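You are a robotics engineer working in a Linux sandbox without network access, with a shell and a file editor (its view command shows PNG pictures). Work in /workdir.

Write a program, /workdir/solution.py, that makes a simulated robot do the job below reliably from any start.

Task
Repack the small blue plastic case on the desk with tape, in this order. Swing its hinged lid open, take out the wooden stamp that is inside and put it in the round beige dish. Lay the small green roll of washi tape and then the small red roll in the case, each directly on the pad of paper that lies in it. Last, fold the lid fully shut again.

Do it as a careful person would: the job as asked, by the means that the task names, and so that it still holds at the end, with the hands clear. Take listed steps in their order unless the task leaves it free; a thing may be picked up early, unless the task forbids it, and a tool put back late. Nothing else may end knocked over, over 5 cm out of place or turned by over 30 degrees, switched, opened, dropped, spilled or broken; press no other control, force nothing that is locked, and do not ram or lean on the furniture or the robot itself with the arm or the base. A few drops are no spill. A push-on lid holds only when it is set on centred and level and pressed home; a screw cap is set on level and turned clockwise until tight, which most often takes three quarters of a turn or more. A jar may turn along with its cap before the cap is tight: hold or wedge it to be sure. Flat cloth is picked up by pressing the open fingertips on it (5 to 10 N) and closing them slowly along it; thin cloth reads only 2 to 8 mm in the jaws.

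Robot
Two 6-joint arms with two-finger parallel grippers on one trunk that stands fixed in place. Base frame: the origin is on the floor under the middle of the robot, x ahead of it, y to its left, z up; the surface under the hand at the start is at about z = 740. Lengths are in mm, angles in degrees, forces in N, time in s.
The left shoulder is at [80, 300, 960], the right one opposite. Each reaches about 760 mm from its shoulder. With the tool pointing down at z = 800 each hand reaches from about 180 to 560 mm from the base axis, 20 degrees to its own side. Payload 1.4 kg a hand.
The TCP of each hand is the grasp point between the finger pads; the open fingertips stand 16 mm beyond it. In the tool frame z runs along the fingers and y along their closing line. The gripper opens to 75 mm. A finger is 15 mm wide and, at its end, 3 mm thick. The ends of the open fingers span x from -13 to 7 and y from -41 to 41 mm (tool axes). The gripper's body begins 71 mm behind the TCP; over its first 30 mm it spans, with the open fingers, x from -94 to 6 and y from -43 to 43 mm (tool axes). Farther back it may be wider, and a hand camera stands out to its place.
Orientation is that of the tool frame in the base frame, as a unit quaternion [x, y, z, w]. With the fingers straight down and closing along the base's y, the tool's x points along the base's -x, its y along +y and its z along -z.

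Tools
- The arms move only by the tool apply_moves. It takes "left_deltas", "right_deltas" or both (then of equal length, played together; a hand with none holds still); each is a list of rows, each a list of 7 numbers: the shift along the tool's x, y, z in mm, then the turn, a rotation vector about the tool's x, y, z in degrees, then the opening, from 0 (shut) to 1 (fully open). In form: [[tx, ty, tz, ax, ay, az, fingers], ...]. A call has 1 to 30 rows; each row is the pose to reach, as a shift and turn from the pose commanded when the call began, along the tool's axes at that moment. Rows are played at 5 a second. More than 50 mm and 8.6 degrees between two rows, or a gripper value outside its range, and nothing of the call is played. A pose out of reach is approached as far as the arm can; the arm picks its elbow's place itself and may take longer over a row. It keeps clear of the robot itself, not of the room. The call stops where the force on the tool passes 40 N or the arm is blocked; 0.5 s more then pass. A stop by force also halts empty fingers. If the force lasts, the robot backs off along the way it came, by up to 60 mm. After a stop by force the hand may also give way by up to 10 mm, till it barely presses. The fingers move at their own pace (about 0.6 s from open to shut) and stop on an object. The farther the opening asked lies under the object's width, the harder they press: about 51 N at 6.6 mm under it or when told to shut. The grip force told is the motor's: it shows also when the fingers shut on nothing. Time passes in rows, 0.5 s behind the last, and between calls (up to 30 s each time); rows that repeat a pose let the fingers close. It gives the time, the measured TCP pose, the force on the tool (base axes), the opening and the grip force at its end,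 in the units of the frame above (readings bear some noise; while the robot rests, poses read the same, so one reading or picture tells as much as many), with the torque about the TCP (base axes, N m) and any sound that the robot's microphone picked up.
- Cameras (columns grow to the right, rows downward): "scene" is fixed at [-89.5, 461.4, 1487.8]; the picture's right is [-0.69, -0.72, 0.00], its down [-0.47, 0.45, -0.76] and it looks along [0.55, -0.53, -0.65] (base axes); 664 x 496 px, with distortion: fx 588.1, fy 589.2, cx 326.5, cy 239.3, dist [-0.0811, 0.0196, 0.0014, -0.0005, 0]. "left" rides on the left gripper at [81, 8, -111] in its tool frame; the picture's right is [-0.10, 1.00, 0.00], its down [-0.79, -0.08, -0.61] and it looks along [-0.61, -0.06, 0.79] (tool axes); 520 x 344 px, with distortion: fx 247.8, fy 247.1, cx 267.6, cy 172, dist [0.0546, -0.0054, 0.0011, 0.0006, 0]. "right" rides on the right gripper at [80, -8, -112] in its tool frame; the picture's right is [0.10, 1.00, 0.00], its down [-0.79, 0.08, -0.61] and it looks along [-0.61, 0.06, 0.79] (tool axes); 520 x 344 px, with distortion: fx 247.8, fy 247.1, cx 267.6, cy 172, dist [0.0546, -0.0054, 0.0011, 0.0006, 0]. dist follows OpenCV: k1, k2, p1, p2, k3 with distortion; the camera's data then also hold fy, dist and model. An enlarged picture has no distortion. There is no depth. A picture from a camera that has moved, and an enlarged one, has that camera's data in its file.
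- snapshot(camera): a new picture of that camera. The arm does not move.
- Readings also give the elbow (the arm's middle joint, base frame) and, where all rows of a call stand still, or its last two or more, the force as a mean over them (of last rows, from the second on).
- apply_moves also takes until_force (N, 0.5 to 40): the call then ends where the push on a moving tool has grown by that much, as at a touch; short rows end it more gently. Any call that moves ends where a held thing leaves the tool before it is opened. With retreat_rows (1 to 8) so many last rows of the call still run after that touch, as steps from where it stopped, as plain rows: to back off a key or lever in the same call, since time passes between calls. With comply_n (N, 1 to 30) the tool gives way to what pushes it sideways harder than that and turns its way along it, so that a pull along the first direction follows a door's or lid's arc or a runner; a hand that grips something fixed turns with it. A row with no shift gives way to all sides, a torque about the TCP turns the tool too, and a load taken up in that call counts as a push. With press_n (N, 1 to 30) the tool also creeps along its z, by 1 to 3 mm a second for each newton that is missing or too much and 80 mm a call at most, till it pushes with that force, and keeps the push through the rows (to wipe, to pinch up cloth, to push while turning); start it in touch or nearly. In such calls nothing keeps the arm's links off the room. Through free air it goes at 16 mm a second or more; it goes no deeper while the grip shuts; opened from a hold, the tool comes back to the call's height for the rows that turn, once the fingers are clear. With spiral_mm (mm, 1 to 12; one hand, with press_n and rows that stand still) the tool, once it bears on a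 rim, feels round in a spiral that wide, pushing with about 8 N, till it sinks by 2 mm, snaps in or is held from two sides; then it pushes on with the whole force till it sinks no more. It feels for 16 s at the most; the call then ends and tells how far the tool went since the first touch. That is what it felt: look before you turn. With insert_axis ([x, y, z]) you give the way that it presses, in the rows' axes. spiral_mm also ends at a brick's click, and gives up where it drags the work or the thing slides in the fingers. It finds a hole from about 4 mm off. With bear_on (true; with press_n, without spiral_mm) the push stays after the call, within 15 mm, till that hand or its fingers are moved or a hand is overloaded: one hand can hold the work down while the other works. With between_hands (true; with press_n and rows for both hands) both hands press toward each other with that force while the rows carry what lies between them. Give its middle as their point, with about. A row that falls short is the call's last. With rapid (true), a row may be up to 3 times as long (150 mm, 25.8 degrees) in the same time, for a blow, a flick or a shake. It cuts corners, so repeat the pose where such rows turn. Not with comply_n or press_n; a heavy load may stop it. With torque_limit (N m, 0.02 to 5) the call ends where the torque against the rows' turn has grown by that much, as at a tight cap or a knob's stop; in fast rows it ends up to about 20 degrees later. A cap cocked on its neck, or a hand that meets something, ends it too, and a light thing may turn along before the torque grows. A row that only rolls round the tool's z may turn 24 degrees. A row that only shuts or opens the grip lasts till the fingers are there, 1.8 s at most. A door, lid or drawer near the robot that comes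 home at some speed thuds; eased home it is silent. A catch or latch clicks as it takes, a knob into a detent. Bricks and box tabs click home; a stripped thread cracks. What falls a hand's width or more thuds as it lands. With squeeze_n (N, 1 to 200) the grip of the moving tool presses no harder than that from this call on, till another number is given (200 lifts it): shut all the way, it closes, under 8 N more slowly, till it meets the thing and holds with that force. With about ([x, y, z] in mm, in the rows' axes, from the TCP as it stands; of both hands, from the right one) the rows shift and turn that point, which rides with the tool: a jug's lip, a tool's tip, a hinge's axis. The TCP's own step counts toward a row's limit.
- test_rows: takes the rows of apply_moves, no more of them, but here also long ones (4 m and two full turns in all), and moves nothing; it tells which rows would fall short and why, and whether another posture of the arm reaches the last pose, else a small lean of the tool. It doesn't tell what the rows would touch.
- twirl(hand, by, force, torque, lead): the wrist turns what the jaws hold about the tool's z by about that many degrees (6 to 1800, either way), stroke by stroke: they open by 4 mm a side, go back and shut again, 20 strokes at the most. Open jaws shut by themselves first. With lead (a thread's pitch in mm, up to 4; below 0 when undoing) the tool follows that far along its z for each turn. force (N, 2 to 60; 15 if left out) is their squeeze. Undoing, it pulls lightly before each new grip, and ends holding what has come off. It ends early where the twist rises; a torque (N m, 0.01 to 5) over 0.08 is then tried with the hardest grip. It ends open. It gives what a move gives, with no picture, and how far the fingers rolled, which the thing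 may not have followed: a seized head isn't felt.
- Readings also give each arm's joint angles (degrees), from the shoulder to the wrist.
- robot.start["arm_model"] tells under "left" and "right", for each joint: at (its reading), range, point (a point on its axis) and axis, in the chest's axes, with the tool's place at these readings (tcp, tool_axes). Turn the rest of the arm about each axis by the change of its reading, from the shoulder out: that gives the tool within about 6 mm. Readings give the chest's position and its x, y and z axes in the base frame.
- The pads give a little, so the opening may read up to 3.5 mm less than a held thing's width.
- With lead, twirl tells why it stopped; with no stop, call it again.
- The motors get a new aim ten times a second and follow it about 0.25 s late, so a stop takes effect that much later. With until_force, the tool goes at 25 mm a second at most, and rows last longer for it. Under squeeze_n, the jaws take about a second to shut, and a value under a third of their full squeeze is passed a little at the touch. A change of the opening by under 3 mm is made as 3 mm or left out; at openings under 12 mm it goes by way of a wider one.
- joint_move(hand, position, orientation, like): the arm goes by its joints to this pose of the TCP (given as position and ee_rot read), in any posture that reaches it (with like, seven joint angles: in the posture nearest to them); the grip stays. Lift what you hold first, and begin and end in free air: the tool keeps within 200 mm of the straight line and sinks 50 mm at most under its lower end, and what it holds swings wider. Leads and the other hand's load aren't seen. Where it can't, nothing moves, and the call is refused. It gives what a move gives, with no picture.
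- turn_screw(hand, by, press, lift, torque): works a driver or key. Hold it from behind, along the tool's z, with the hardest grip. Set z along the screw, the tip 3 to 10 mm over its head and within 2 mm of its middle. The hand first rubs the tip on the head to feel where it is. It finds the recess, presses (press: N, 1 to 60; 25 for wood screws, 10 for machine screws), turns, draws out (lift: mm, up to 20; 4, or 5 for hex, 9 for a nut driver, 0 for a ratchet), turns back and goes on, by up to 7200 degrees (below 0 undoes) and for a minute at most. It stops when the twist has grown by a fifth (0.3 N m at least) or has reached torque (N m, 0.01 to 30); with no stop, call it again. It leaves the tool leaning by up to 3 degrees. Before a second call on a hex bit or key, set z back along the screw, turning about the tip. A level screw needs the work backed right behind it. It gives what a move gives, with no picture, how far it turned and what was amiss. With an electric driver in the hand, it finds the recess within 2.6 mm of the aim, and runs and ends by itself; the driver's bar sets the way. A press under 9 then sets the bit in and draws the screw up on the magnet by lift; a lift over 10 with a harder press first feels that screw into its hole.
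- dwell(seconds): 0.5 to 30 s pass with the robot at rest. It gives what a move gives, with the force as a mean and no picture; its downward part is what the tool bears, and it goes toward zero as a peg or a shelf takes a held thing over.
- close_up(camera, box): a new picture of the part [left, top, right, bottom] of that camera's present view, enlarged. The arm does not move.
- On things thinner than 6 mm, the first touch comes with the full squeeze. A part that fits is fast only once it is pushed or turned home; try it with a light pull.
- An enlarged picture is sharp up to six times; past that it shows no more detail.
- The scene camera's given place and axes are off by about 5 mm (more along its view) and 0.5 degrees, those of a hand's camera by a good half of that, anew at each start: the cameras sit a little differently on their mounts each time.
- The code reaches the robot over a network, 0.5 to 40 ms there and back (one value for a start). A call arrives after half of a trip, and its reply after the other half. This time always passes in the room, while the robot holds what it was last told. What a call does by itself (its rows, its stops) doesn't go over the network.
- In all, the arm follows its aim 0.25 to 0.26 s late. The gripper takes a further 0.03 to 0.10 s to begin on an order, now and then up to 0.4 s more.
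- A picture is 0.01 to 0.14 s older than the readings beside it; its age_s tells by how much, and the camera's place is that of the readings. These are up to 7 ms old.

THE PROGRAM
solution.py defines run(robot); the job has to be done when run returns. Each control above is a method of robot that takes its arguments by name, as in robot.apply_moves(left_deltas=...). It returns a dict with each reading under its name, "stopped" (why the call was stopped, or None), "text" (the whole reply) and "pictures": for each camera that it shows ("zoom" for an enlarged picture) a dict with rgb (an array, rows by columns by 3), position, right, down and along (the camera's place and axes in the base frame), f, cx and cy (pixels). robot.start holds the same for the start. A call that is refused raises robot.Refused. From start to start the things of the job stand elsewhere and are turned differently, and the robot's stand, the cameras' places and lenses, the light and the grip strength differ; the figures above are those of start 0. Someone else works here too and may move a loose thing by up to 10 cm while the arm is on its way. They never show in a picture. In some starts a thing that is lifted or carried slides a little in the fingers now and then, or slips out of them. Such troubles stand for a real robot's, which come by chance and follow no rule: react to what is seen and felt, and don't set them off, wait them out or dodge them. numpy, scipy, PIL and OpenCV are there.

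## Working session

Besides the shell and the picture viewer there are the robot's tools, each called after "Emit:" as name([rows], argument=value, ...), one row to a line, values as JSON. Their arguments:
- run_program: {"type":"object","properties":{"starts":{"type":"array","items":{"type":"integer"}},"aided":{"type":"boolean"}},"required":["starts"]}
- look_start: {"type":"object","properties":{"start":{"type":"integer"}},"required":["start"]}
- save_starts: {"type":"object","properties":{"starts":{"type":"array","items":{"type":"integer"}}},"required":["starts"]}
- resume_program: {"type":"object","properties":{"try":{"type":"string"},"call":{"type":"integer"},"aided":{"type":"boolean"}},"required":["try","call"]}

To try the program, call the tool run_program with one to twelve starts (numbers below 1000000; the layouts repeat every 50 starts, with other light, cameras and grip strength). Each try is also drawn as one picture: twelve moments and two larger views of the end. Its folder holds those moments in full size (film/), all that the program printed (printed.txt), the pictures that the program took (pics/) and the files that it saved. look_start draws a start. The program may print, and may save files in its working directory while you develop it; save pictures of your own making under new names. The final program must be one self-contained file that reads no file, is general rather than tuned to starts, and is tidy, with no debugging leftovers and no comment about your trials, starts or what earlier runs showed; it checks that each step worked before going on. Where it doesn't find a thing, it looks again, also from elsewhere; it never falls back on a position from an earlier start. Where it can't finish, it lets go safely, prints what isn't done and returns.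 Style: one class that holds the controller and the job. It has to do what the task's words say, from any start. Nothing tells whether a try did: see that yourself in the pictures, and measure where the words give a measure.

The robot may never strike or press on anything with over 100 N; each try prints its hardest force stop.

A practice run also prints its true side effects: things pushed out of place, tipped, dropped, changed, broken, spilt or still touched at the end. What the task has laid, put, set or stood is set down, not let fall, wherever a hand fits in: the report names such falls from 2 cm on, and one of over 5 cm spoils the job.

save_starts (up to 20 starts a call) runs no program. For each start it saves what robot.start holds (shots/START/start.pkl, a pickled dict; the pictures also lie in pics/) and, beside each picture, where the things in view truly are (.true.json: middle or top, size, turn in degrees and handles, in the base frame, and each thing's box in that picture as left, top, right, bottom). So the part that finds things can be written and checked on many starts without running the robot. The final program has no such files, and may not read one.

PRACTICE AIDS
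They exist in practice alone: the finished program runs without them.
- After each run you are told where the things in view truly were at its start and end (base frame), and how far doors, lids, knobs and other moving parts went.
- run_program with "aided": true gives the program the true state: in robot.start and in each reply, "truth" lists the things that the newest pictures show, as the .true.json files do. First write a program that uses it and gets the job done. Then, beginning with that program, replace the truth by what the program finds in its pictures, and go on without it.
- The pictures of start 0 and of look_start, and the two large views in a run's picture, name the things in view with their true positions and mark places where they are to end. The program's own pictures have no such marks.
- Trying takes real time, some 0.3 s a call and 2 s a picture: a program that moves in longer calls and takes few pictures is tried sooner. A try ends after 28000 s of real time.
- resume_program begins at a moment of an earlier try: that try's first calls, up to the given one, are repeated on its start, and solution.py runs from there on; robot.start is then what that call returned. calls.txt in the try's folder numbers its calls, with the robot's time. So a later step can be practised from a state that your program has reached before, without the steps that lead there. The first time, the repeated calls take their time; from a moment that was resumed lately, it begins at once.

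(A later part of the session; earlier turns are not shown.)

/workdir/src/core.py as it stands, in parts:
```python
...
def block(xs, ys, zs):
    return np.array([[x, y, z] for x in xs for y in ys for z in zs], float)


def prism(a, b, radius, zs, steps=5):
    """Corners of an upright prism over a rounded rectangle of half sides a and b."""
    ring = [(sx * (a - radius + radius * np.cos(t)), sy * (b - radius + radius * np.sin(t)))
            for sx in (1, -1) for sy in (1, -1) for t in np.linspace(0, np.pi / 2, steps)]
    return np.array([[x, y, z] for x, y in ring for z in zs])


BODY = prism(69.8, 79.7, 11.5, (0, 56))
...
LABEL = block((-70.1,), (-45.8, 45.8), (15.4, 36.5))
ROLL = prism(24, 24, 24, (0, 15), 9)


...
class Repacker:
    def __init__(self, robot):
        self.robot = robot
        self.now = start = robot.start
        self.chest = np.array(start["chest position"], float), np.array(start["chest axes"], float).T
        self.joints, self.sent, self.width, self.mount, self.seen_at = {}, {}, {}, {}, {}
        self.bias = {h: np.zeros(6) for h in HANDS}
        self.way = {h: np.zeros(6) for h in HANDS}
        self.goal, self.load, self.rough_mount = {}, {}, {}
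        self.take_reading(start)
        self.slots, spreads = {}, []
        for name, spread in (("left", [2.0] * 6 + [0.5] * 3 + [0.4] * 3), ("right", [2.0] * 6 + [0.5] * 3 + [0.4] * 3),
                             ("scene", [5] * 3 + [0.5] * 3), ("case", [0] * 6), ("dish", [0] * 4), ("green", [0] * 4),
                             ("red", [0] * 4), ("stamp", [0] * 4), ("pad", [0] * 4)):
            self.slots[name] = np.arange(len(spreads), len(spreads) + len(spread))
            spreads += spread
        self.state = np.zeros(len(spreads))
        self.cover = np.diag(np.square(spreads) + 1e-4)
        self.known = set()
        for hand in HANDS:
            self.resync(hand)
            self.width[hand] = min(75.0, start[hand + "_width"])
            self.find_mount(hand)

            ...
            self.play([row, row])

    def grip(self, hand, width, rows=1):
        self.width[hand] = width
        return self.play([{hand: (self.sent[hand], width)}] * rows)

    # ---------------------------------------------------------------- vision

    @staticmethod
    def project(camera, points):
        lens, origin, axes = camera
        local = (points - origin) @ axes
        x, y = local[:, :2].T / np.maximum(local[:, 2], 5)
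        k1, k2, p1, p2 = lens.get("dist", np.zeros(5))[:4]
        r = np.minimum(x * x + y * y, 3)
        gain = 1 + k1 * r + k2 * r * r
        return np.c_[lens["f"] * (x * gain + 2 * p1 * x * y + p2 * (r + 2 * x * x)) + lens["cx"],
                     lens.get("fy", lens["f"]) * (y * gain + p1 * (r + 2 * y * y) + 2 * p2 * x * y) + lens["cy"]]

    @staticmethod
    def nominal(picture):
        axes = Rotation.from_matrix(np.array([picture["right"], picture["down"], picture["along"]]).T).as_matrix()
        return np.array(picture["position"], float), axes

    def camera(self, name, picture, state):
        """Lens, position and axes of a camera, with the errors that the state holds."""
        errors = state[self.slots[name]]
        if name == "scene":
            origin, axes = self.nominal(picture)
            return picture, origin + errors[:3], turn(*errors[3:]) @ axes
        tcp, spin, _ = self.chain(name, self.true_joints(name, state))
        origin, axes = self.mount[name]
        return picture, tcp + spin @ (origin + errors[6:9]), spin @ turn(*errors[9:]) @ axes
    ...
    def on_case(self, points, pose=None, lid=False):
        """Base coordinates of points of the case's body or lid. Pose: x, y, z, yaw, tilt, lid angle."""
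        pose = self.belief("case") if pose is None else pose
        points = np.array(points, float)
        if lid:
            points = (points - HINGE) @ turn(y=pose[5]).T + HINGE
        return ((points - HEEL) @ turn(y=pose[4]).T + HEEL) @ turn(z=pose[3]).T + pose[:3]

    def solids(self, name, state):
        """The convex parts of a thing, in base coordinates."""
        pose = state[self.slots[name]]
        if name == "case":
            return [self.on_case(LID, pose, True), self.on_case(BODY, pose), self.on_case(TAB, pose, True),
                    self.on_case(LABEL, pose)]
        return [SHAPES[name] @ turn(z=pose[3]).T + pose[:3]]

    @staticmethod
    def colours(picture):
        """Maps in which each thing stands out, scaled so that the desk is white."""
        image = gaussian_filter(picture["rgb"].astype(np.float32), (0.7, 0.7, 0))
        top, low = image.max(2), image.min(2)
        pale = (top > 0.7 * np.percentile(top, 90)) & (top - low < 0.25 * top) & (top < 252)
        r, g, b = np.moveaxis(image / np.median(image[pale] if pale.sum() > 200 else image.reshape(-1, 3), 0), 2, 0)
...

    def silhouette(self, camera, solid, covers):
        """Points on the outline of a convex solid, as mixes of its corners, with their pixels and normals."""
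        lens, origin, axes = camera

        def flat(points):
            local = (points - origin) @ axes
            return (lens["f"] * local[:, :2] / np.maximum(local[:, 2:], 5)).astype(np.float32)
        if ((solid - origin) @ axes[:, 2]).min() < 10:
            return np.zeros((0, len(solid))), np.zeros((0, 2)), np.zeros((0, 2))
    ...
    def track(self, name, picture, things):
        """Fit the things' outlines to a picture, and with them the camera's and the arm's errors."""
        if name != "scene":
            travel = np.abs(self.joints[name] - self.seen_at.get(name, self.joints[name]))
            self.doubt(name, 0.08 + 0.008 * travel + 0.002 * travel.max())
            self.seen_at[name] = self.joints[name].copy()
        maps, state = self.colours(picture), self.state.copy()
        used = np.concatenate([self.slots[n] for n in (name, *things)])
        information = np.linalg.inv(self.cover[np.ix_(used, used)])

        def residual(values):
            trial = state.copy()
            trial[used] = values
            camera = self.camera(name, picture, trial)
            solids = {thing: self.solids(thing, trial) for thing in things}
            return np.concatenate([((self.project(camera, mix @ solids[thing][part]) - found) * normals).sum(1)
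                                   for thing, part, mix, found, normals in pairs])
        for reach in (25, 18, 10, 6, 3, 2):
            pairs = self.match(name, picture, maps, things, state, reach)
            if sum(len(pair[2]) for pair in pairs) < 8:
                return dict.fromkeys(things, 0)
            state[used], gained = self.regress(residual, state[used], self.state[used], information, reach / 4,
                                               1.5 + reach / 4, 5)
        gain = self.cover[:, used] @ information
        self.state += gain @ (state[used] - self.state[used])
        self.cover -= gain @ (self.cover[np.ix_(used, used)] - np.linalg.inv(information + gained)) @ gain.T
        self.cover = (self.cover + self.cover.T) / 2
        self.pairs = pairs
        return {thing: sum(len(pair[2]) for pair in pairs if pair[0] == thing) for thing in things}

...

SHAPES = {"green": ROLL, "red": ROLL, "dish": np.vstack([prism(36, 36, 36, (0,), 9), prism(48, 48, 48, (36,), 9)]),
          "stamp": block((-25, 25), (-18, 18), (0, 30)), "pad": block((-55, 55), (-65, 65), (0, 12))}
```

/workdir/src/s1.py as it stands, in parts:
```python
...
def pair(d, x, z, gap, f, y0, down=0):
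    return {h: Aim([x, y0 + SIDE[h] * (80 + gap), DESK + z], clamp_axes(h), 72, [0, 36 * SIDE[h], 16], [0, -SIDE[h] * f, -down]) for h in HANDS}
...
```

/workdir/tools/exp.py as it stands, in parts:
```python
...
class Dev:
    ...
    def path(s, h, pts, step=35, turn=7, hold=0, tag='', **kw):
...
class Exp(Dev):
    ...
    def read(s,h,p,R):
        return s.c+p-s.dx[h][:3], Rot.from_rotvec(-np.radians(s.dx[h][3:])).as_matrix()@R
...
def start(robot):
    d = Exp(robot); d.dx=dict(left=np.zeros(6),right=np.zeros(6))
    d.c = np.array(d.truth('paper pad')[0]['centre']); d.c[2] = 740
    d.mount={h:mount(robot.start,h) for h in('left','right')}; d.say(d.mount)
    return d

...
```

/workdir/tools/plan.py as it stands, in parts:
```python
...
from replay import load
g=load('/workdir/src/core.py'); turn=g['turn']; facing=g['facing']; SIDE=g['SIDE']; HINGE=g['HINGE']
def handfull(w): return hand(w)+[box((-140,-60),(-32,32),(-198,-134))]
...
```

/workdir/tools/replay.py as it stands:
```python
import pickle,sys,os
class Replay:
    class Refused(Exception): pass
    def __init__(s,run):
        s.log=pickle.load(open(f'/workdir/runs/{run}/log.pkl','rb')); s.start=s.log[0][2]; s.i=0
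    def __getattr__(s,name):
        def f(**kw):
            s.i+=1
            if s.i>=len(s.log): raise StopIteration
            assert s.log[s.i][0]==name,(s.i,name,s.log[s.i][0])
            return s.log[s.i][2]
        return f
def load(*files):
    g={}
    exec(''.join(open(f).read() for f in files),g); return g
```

View /workdir/view/t2.png

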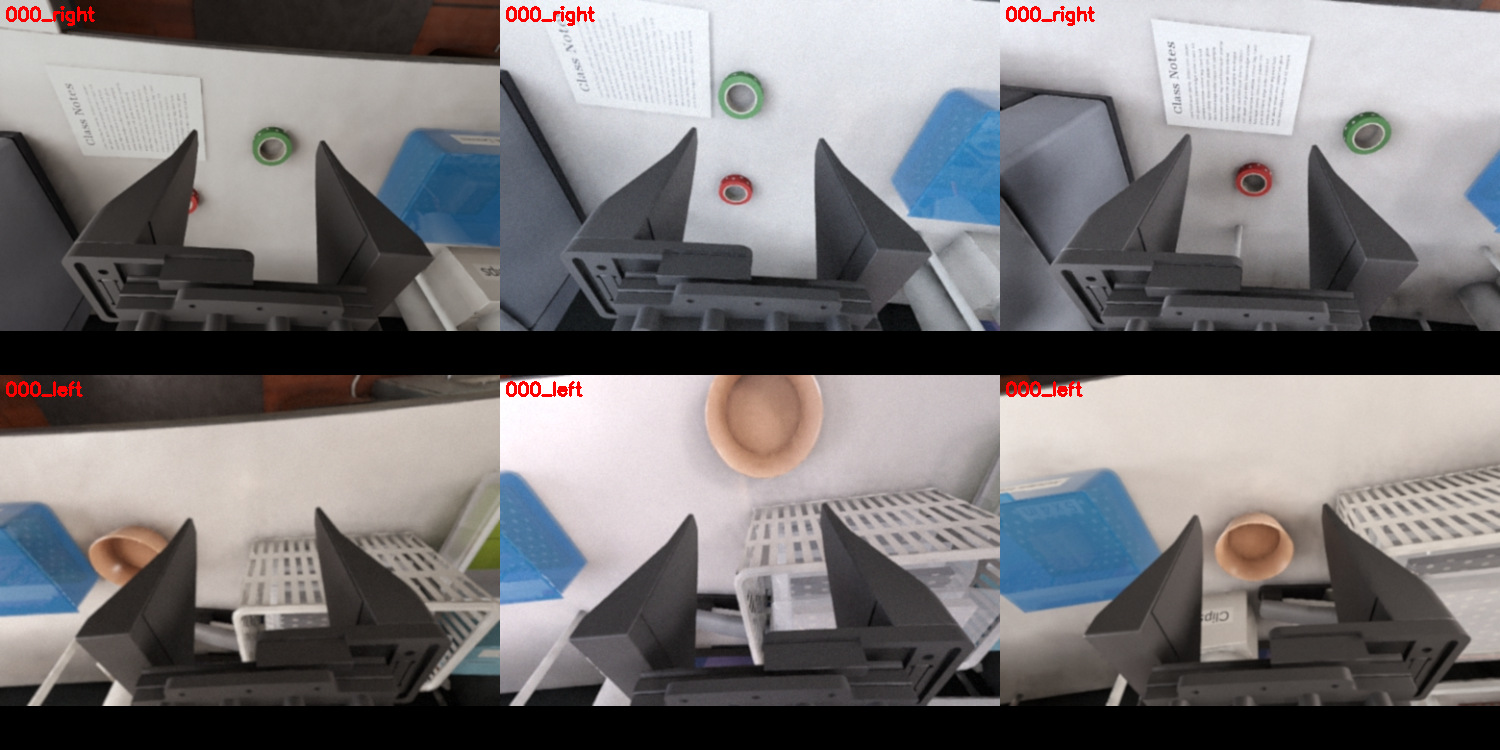

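```bash
cd /workdir && cp src/core.py src/core_old.py && python3 - <<'EOF'
s=open('src/core.py').read()
s=s[:s.index("\n\nSHAPES = {")]
s=s.replace('''ROLL = prism(24, 24, 24, (0, 15), 9)
''','''MOUTH = block((-68, 68), (-78, 78), (56,))
ROLL = prism(24, 24, 24, (0, 15), 9)
SHAPES = {"green": ROLL, "red": ROLL, "stamp": block((-25, 25), (-18, 18), (0, 30)),
          "dish": np.vstack([prism(38, 38, 38, (0,), 9), prism(48, 48, 48, (36,), 9)])}
HUES = {"case": (208, 22, 0.28, 1.0), "green": (122, 35, 0.22, 1.0), "red": (358, 14, 0.45, 1.0),
        "dish": (26, 13, 0.16, 0.65), "stamp": (30, 15, 0.16, 0.75)}
''')
s=s.replace(''',
                             ("red", [0] * 4), ("stamp", [0] * 4), ("pad", [0] * 4)):''',''',
                             ("red", [0] * 4), ("stamp", [0] * 4)):''')
a=s.index("    @staticmethod\n    def colours"); b=s.index("    def silhouette")
s=s[:a]+'''    @staticmethod
    def colours(picture):
        """Maps in which each thing's edges stand out and masks of its colour, taking the desk for white."""
        image = gaussian_filter(picture["rgb"].astype(np.float32), (0.7, 0.7, 0))
        top, low = image.max(2), image.min(2)
        pale = (top > 0.7 * np.percentile(top, 90)) & (top - low < 0.25 * top) & (top < 252)
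        image /= np.median(image[pale] if pale.sum() > 200 else image.reshape(-1, 3), 0) + 1e-3
        r, g, b = np.moveaxis(image, 2, 0)
        hue, rich, value = np.moveaxis(cv2.cvtColor(image, cv2.COLOR_RGB2HSV), 2, 0)
        maps = {"light": (r + g + b) / 3, "case": b - r, "red": r - g, "green": g - (r + b) / 2, "dish": r - b,
                "stamp": r - b}
        masks = {name: (np.abs((hue - middle + 180) % 360 - 180) < span) & (rich > least) & (rich <= most)
                 & (value > 0.22) for name, (middle, span, least, most) in HUES.items()}
        masks["bare"] = (rich < 0.14) & (value > 0.62)
        return maps, masks

'''+s[b:]
s=s.replace("maps, state = self.colours(picture), self.state.copy()","maps, state = self.colours(picture)[0], self.state.copy()")
s+='''
    def agreement(self, name, view, state):
        """How well a thing's outline at this state covers its colour in a view: about 1 at best."""
        camera, masks = view
        height, width = masks[name].shape
        solids = self.solids(name, state)[:2]
        if ((np.vstack(solids).mean(0) - camera[1]) @ camera[2][:, 2]) < 30:
            return 0.0
        hulls = [cv2.convexHull(self.project(camera, solid).clip(-2000, 2000).astype(np.float32))[:, 0]
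                 for solid in solids]
        area, corners = max(cv2.contourArea(hull) for hull in hulls) + 1, np.vstack(hulls)
        band = int(2 + 0.12 * np.sqrt(area))
        low = np.maximum(corners.min(0) - band, 0).astype(int)
        high = np.minimum(corners.max(0) + band + 1, (width, height)).astype(int)
        if (high <= low).any():
            return 0.0
        zones, window = np.zeros((high - low)[::-1], np.uint8), np.s_[low[1]:high[1], low[0]:high[0]]
        hulls = [np.round((hull - low) * 8).astype(np.int32) for hull in hulls]
        cv2.polylines(zones, hulls, True, 1, 2 * band, shift=3)
        for hull in hulls:
            cv2.fillConvexPoly(zones, hull, 2, shift=3)
        if name == "case" and state[self.slots[name][5]] > 45:
            mouth = self.project(camera, self.on_case(MOUTH, state[self.slots[name]])).clip(-2000, 2000)
            cv2.fillConvexPoly(zones, cv2.convexHull(np.round(mouth - low).astype(np.int32)), 3)
        own = np.bincount(zones[masks[name][window]], minlength=4)
        bare = np.count_nonzero(zones[masks["bare"][window]] == 2)
        return (own[2] - own[1] - 0.5 * bare) / (own[2] + bare + 0.5 * max(area - own[2] - bare - own[3], 0) + 1)

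    def spots(self, name, view, level):
        """Where the larger patches of a thing's colour lie, were they at this height."""
        (lens, origin, axes), masks = view
        joined = cv2.morphologyEx(masks[name].astype(np.uint8), cv2.MORPH_CLOSE, np.ones((5, 5), np.uint8))
        _, _, stats, middles = cv2.connectedComponentsWithStats(joined)
        size, found = np.ptp(BODY if name == "case" else SHAPES[name], axis=0).prod() ** (2 / 3), []
        for area, (u, v) in zip(stats[1:, 4], middles[1:]):
            ray = axes @ [(u - lens["cx"]) / lens["f"], (v - lens["cy"]) / lens["f"], 1]
            depth = (level - origin[2]) / min(ray[2], -1e-3)
            spot = origin + ray * depth
            if 240 < spot[0] < 700 and abs(spot[1]) < 560 and 0.1 < area * (depth / lens["f"]) ** 2 / size < 6:
                found.append((area, spot))
        return [spot for _, spot in sorted(found, key=lambda pair: -pair[0])[:4]]

    def polish(self, name, views, pose, steps):
        """Shift and turn a pose by ever smaller steps till it agrees best with the views."""
        state = self.state.copy()

        def worth(trial):
            state[self.slots[name]] = trial
            each = [self.agreement(name, view, state) for view in views]
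            return sum(max(part, 0.2 * part) for part in each), max(each)
        best = worth(pose)
        for scale in (1, 0.5, 0.25, 0.12):
            for _ in range(6):
                moves = [sign * scale * row for row in np.diag(steps) if row.any() for sign in (1, -1)]
                gain, shift = max(((worth(pose + row), row) for row in moves), key=lambda pair: pair[0])
                if gain <= best:
                    break
                best, pose = gain, pose + shift
        return best, pose
'''
open('src/core.py','w').write(s)
EOF
cat > /tmp/d.py <<'EOF'
import sys,pickle,json,glob,time; sys.path.insert(0,'/workdir/tools')
from replay import load
import numpy as np
np.set_printoptions(precision=2,suppress=True,linewidth=200)
g=load('/workdir/src/core.py'); Rp=g['Repacker']
L=pickle.load(open('/workdir/tools/layouts.pkl','rb'))
class R: pass
for i,c,dish,rolls in L:
    r=R(); r.start=pickle.load(open(f'/workdir/shots/{i}/start.pkl','rb')); d=Rp(r); t0=time.time()
    V=[(d.camera(n,p,d.state),d.colours(p)[1]) for n,p in r.start['pictures'].items()]
    out=[]
    for name,h,tr in(('case',30,[(0,0)]),('dish',22,dish),('green',10,rolls),('red',10,rolls)):
        res=[]
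        for v in V:
            for sp in d.spots(name,v,740+h):
                pose=np.array([sp[0],sp[1],740,0,0,0][:6 if name=='case' else 4],float)
                res.append(d.polish(name,V,pose,[24,24,0,12,0,0] if name=='case' else [12,12,0,0]))
        if not res: out.append(name+' NONE'); continue
        res.sort(key=lambda x:-x[0][0]); b,p=res[0]
        e=min(np.linalg.norm(p[:2]-c-t) for t in np.array(tr))
        alt=[x[0][1] for x in res if np.linalg.norm(x[1][:2]-p[:2])>40]
        out.append(f'{name} {b[0]:.2f}/{b[1]:.2f} e{e:.0f}'+(f' y{p[3]:.0f}' if name=='case' else '')+(f' alt{max(alt):.2f}' if alt and max(alt)>.1 else ''))
    print(i,' | '.join(out),f'{time.time()-t0:.1f}s')
EOF
python3 /tmp/d.py
```

```text
0 case 1.05/0.53 e16 y5 | dish 1.39/0.97 e0 | green 0.29/0.35 e18 | red 0.50/0.52 e4 0.4s
1 case 1.46/0.62 e9 y0 | dish 1.19/0.85 e4 alt0.15 | green 0.34/0.36 e2 | red 0.69/0.38 e6 0.4s
2 case 1.37/0.89 e17 y3 | dish 1.49/0.98 e17 | green 0.12/0.19 e172 alt0.14 | red 0.57/0.63 e30 alt0.50 0.4s
3 case 1.94/0.88 e2 y2 | dish 1.44/0.91 e4 alt0.48 | green 0.52/0.37 e2 alt0.31 | red 0.77/0.41 e4 alt0.62 0.4s
4 case 1.73/0.66 e2 y2 | dish 1.08/0.73 e7 alt0.68 | green 0.40/0.41 e6 | red 0.47/0.43 e3 0.5s
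5 case 1.64/0.86 e10 y-2 | dish 1.07/0.92 e3 alt0.51 | green 0.34/0.34 e16 | red 0.71/0.39 e11 alt0.60 0.4s
6 case 1.73/0.81 e13 y0 | dish 1.83/0.94 e11 alt0.44 | green 0.39/0.46 e13 | red 0.61/0.61 e351 alt0.40 0.4s
7 case 1.49/0.56 e3 y-1 | dish 1.42/0.75 e9 alt0.21 | green 0.17/0.23 e3 | red 0.44/0.46 e4 alt0.18 0.4s
8 case 1.46/0.56 e5 y8 | dish 1.64/0.91 e4 | green 0.29/0.41 e12 | red 0.46/0.52 e12 0.4s
9 case 1.59/0.92 e6 y-0 | dish 1.46/0.97 e6 alt0.74 | green 0.69/0.38 e4 | red 0.69/0.40 e3 alt0.18 0.4s
10 case 1.50/0.60 e5 y-6 | dish 1.65/0.90 e9 alt0.50 | green 0.56/0.43 e7 | red 0.82/0.47 e5 alt0.20 0.4s
11 case 1.70/0.86 e13 y-3 | dish 1.57/0.87 e11 alt0.54 | green 0.56/0.33 e8 | red 0.75/0.60 e9 alt0.60 0.5s
12 case 1.28/0.67 e7 y-3 | dish 1.83/0.95 e3 alt0.26 | green 0.72/0.52 e9 | red 1.20/0.62 e10 alt0.68 0.4s
13 case 1.49/0.87 e11 y2 | dish 1.39/0.92 e7 alt0.37 | green 0.42/0.40 e8 | red 0.68/0.61 e13 alt0.56 0.4s
14 case 1.73/0.76 e16 y-2 | dish 1.66/0.84 e7 alt0.60 | green 0.16/0.20 e11 | red 0.57/0.59 e253 alt0.35 0.4s
15 case 0.77/0.37 e12 y-12 | dish 1.48/0.83 e7 alt0.38 | green 0.31/0.32 e7 | red 0.87/0.54 e8 alt0.21 0.5s
16 case 1.48/0.69 e14 y-2 | dish 1.62/0.82 e8 alt0.33 | green 0.31/0.32 e9 | red 0.70/0.70 e275 alt0.36 0.4s
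17 case 1.72/0.66 e6 y3 | dish 1.68/0.93 e4 alt0.56 | green 0.49/0.52 e7 | red 0.49/0.42 e9 alt0.18 0.5s
18 case 1.64/0.87 e6 y0 | dish 1.59/0.94 e10 alt0.62 | green 0.48/0.51 e8 | red 0.59/0.45 e5 0.4s
19 case 1.81/0.89 e6 y2 | dish 1.31/0.75 e8 alt0.50 | green 0.32/0.38 e6 | red 0.49/0.57 e5 alt0.27 0.5s
20 case 1.83/0.78 e2 y-1 | dish 1.64/0.92 e5 alt0.45 | green 0.50/0.42 e6 | red 0.66/0.49 e10 alt0.62 0.5s
21 case 1.37/0.67 e18 y-3 | dish 1.09/0.89 e18 | green 0.53/0.45 e4 | red 0.12/0.14 e8 alt0.12 0.4s
22 case 1.69/0.82 e5 y-3 | dish 1.20/0.83 e5 alt0.41 | green 0.15/0.26 e6 | red 0.54/0.61 e334 alt0.48 0.4s
23 case 0.98/0.52 e18 y0 | dish 1.20/0.89 e4 | green 0.49/0.51 e14 | red 0.75/0.43 e8 0.3s
24 case 1.85/0.82 e13 y0 | dish 1.65/0.94 e11 alt0.33 | green 0.45/0.47 e3 | red 0.51/0.54 e5 alt0.14 0.3s
25 case 1.51/0.86 e8 y0 | dish 1.56/0.89 e4 alt0.52 | green 0.49/0.39 e1 | red 0.60/0.60 e230 alt0.63 0.4s
26 case 1.43/0.62 e13 y-2 | dish 1.49/0.93 e5 alt0.32 | green 0.41/0.36 e6 | red 0.77/0.64 e10 alt0.10 0.4s
27 case 1.57/0.82 e5 y-1 | dish 1.80/0.92 e6 alt0.45 | green 0.54/0.56 e14 | red 0.67/0.58 e10 alt0.32 0.3s
28 case 1.40/0.79 e13 y-1 | dish 1.45/0.93 e11 alt0.18 | green 0.54/0.66 e13 | red 0.91/0.60 e4 alt0.14 0.3s
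29 case 1.20/0.51 e12 y-2 | dish 1.63/0.84 e5 alt0.41 | green 0.29/0.31 e5 | red 0.48/0.45 e7 alt0.18 0.4s
```

```bash
cd /workdir && python3 - <<'EOF'
s=open('src/core.py').read()
a=s.index('        if name == "case" and state[self.slots[name][5]] > 45:'); b=s.index("    def spots")
s=s[:a]+'''        pose = state[self.slots[name]]
        if name in ROLLS or name == "case" and pose[5] > 45:
            hollow = CORE + pose[:3] if name in ROLLS else self.on_case(MOUTH, pose)
            hollow = np.round((self.project(camera, hollow).clip(-2000, 2000) - low) * 8).astype(np.int32)
            cv2.fillConvexPoly(zones, cv2.convexHull(hollow), 3, shift=3)
        own, bare, blue, every = (np.bincount(zones[mask[window]], minlength=4)
                                  for mask in (masks[name], masks["bare"], masks["case"], np.ones((height, width), bool)))
        seen = own[2] + bare[2]
        cover = (own[2] - own[1] - 0.5 * bare[2]) / (seen + 0.5 * max(area - seen - every[3], 0) + 1)
        return cover * min(1.0, 2.5 * (bare[1] + blue[1]) / (every[1] + 1)) if cover > 0 else cover

'''+s[b:]
s=s.replace('SHAPES = {"green"','CORE = prism(17, 17, 17, (15,), 9)\nROLLS = ("green", "red")\nSHAPES = {"green"')
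open('src/core.py','w').write(s)
EOF
python3 /tmp/d.py
```

```text
0 case 1.05/0.53 e16 y5 | dish 1.39/0.97 e0 | green 0.63/0.68 e13 | red 0.71/0.79 e6 0.5s
1 case 1.46/0.62 e9 y0 | dish 1.14/0.85 e6 alt0.15 | green 0.79/0.81 e1 | red 1.05/0.59 e6 0.5s
2 case 1.37/0.89 e17 y3 | dish 1.49/0.98 e17 | green 0.45/0.47 e21 | red 0.81/0.87 e30 alt0.11 0.5s
3 case 1.94/0.88 e2 y2 | dish 1.44/0.91 e4 alt0.29 | green 1.02/0.72 e2 | red 1.17/0.60 e4 alt0.16 0.5s
4 case 1.73/0.66 e2 y2 | dish 1.05/0.71 e6 alt0.55 | green 0.88/0.83 e5 | red 0.62/0.62 e2 0.7s
5 case 1.64/0.86 e10 y-2 | dish 1.01/0.94 e4 alt0.51 | green 0.51/0.54 e18 | red 1.28/0.72 e11 alt0.12 0.6s
6 case 1.73/0.81 e13 y0 | dish 1.83/0.94 e11 alt0.40 | green 0.60/0.67 e13 | red 0.79/0.84 e7 alt0.17 0.5s
7 case 1.49/0.56 e3 y-1 | dish 1.42/0.75 e9 alt0.21 | green 0.62/0.69 e3 | red 0.68/0.72 e4 alt0.18 0.5s
8 case 1.46/0.56 e5 y8 | dish 1.64/0.91 e4 | green 0.68/0.82 e12 | red 0.66/0.74 e12 0.5s
9 case 1.59/0.92 e6 y-0 | dish 1.46/0.97 e6 alt0.33 | green 0.97/0.67 e4 | red 0.79/0.84 e4 0.5s
10 case 1.50/0.60 e5 y-6 | dish 1.65/0.90 e9 alt0.50 | green 0.91/0.67 e7 | red 1.17/0.68 e5 0.5s
11 case 1.70/0.86 e13 y-3 | dish 1.56/0.86 e11 alt0.54 | green 0.80/0.77 e7 | red 0.83/0.84 e9 alt0.21 0.6s
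12 case 1.28/0.67 e7 y-3 | dish 1.83/0.95 e3 alt0.26 | green 1.17/0.84 e7 | red 1.57/0.85 e10 alt0.19 0.5s
13 case 1.49/0.87 e11 y2 | dish 1.39/0.92 e7 alt0.37 | green 0.77/0.84 e9 | red 0.89/0.85 e13 alt0.12 0.6s
14 case 1.73/0.76 e16 y-2 | dish 1.66/0.84 e7 alt0.60 | green 0.62/0.66 e10 | red 0.56/0.58 e12 alt0.26 0.5s
15 case 0.77/0.37 e12 y-12 | dish 1.37/0.74 e13 alt0.38 | green 0.50/0.51 e7 | red 1.17/0.74 e8 0.8s
16 case 1.48/0.69 e14 y-2 | dish 1.62/0.82 e8 alt0.33 | green 0.72/0.74 e9 | red 0.83/0.85 e7 alt0.26 0.6s
17 case 1.72/0.66 e6 y3 | dish 1.68/0.93 e4 alt0.56 | green 0.84/0.88 e7 | red 0.66/0.60 e9 0.6s
18 case 1.64/0.87 e6 y0 | dish 1.50/0.84 e14 alt0.40 | green 0.73/0.79 e8 | red 0.78/0.81 e5 0.5s
19 case 1.81/0.89 e6 y2 | dish 1.31/0.75 e8 alt0.40 | green 0.57/0.64 e5 | red 0.76/0.83 e5 alt0.38 0.5s
20 case 1.83/0.78 e2 y-1 | dish 1.64/0.92 e5 alt0.43 | green 0.79/0.81 e9 | red 0.77/0.65 e9 alt0.17 0.6s
21 case 1.37/0.67 e18 y-3 | dish 1.01/0.63 e6 | green 0.86/0.81 e4 | red 0.21/0.26 e7 alt0.15 0.5s
22 case 1.69/0.82 e5 y-3 | dish 1.20/0.83 e5 alt0.41 | green 0.57/0.70 e6 | red 0.63/0.73 e11 0.5s
23 case 0.98/0.52 e18 y0 | dish 1.20/0.89 e4 | green 0.85/0.88 e14 | red 1.44/0.88 e8 0.4s
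24 case 1.85/0.82 e13 y0 | dish 1.65/0.94 e11 alt0.33 | green 0.71/0.78 e4 | red 0.72/0.80 e5 alt0.15 0.5s
25 case 1.51/0.86 e8 y0 | dish 1.56/0.89 e4 alt0.52 | green 0.74/0.79 e2 | red 0.81/0.87 e4 alt0.17 0.4s
26 case 1.43/0.62 e13 y-2 | dish 1.17/0.93 e6 alt0.32 | green 0.53/0.55 e6 | red 0.88/0.89 e10 alt0.11 0.5s
27 case 1.57/0.82 e5 y-1 | dish 1.80/0.92 e6 alt0.42 | green 0.89/0.94 e14 | red 0.97/0.88 e8 alt0.13 0.4s
28 case 1.40/0.79 e13 y-1 | dish 1.39/0.70 e12 alt0.18 | green 0.79/0.92 e13 | red 1.12/0.78 e4 alt0.13 0.4s
29 case 1.20/0.51 e12 y-2 | dish 1.63/0.84 e5 alt0.41 | green 0.77/0.84 e5 | red 0.60/0.66 e7 alt0.12 0.5s
```

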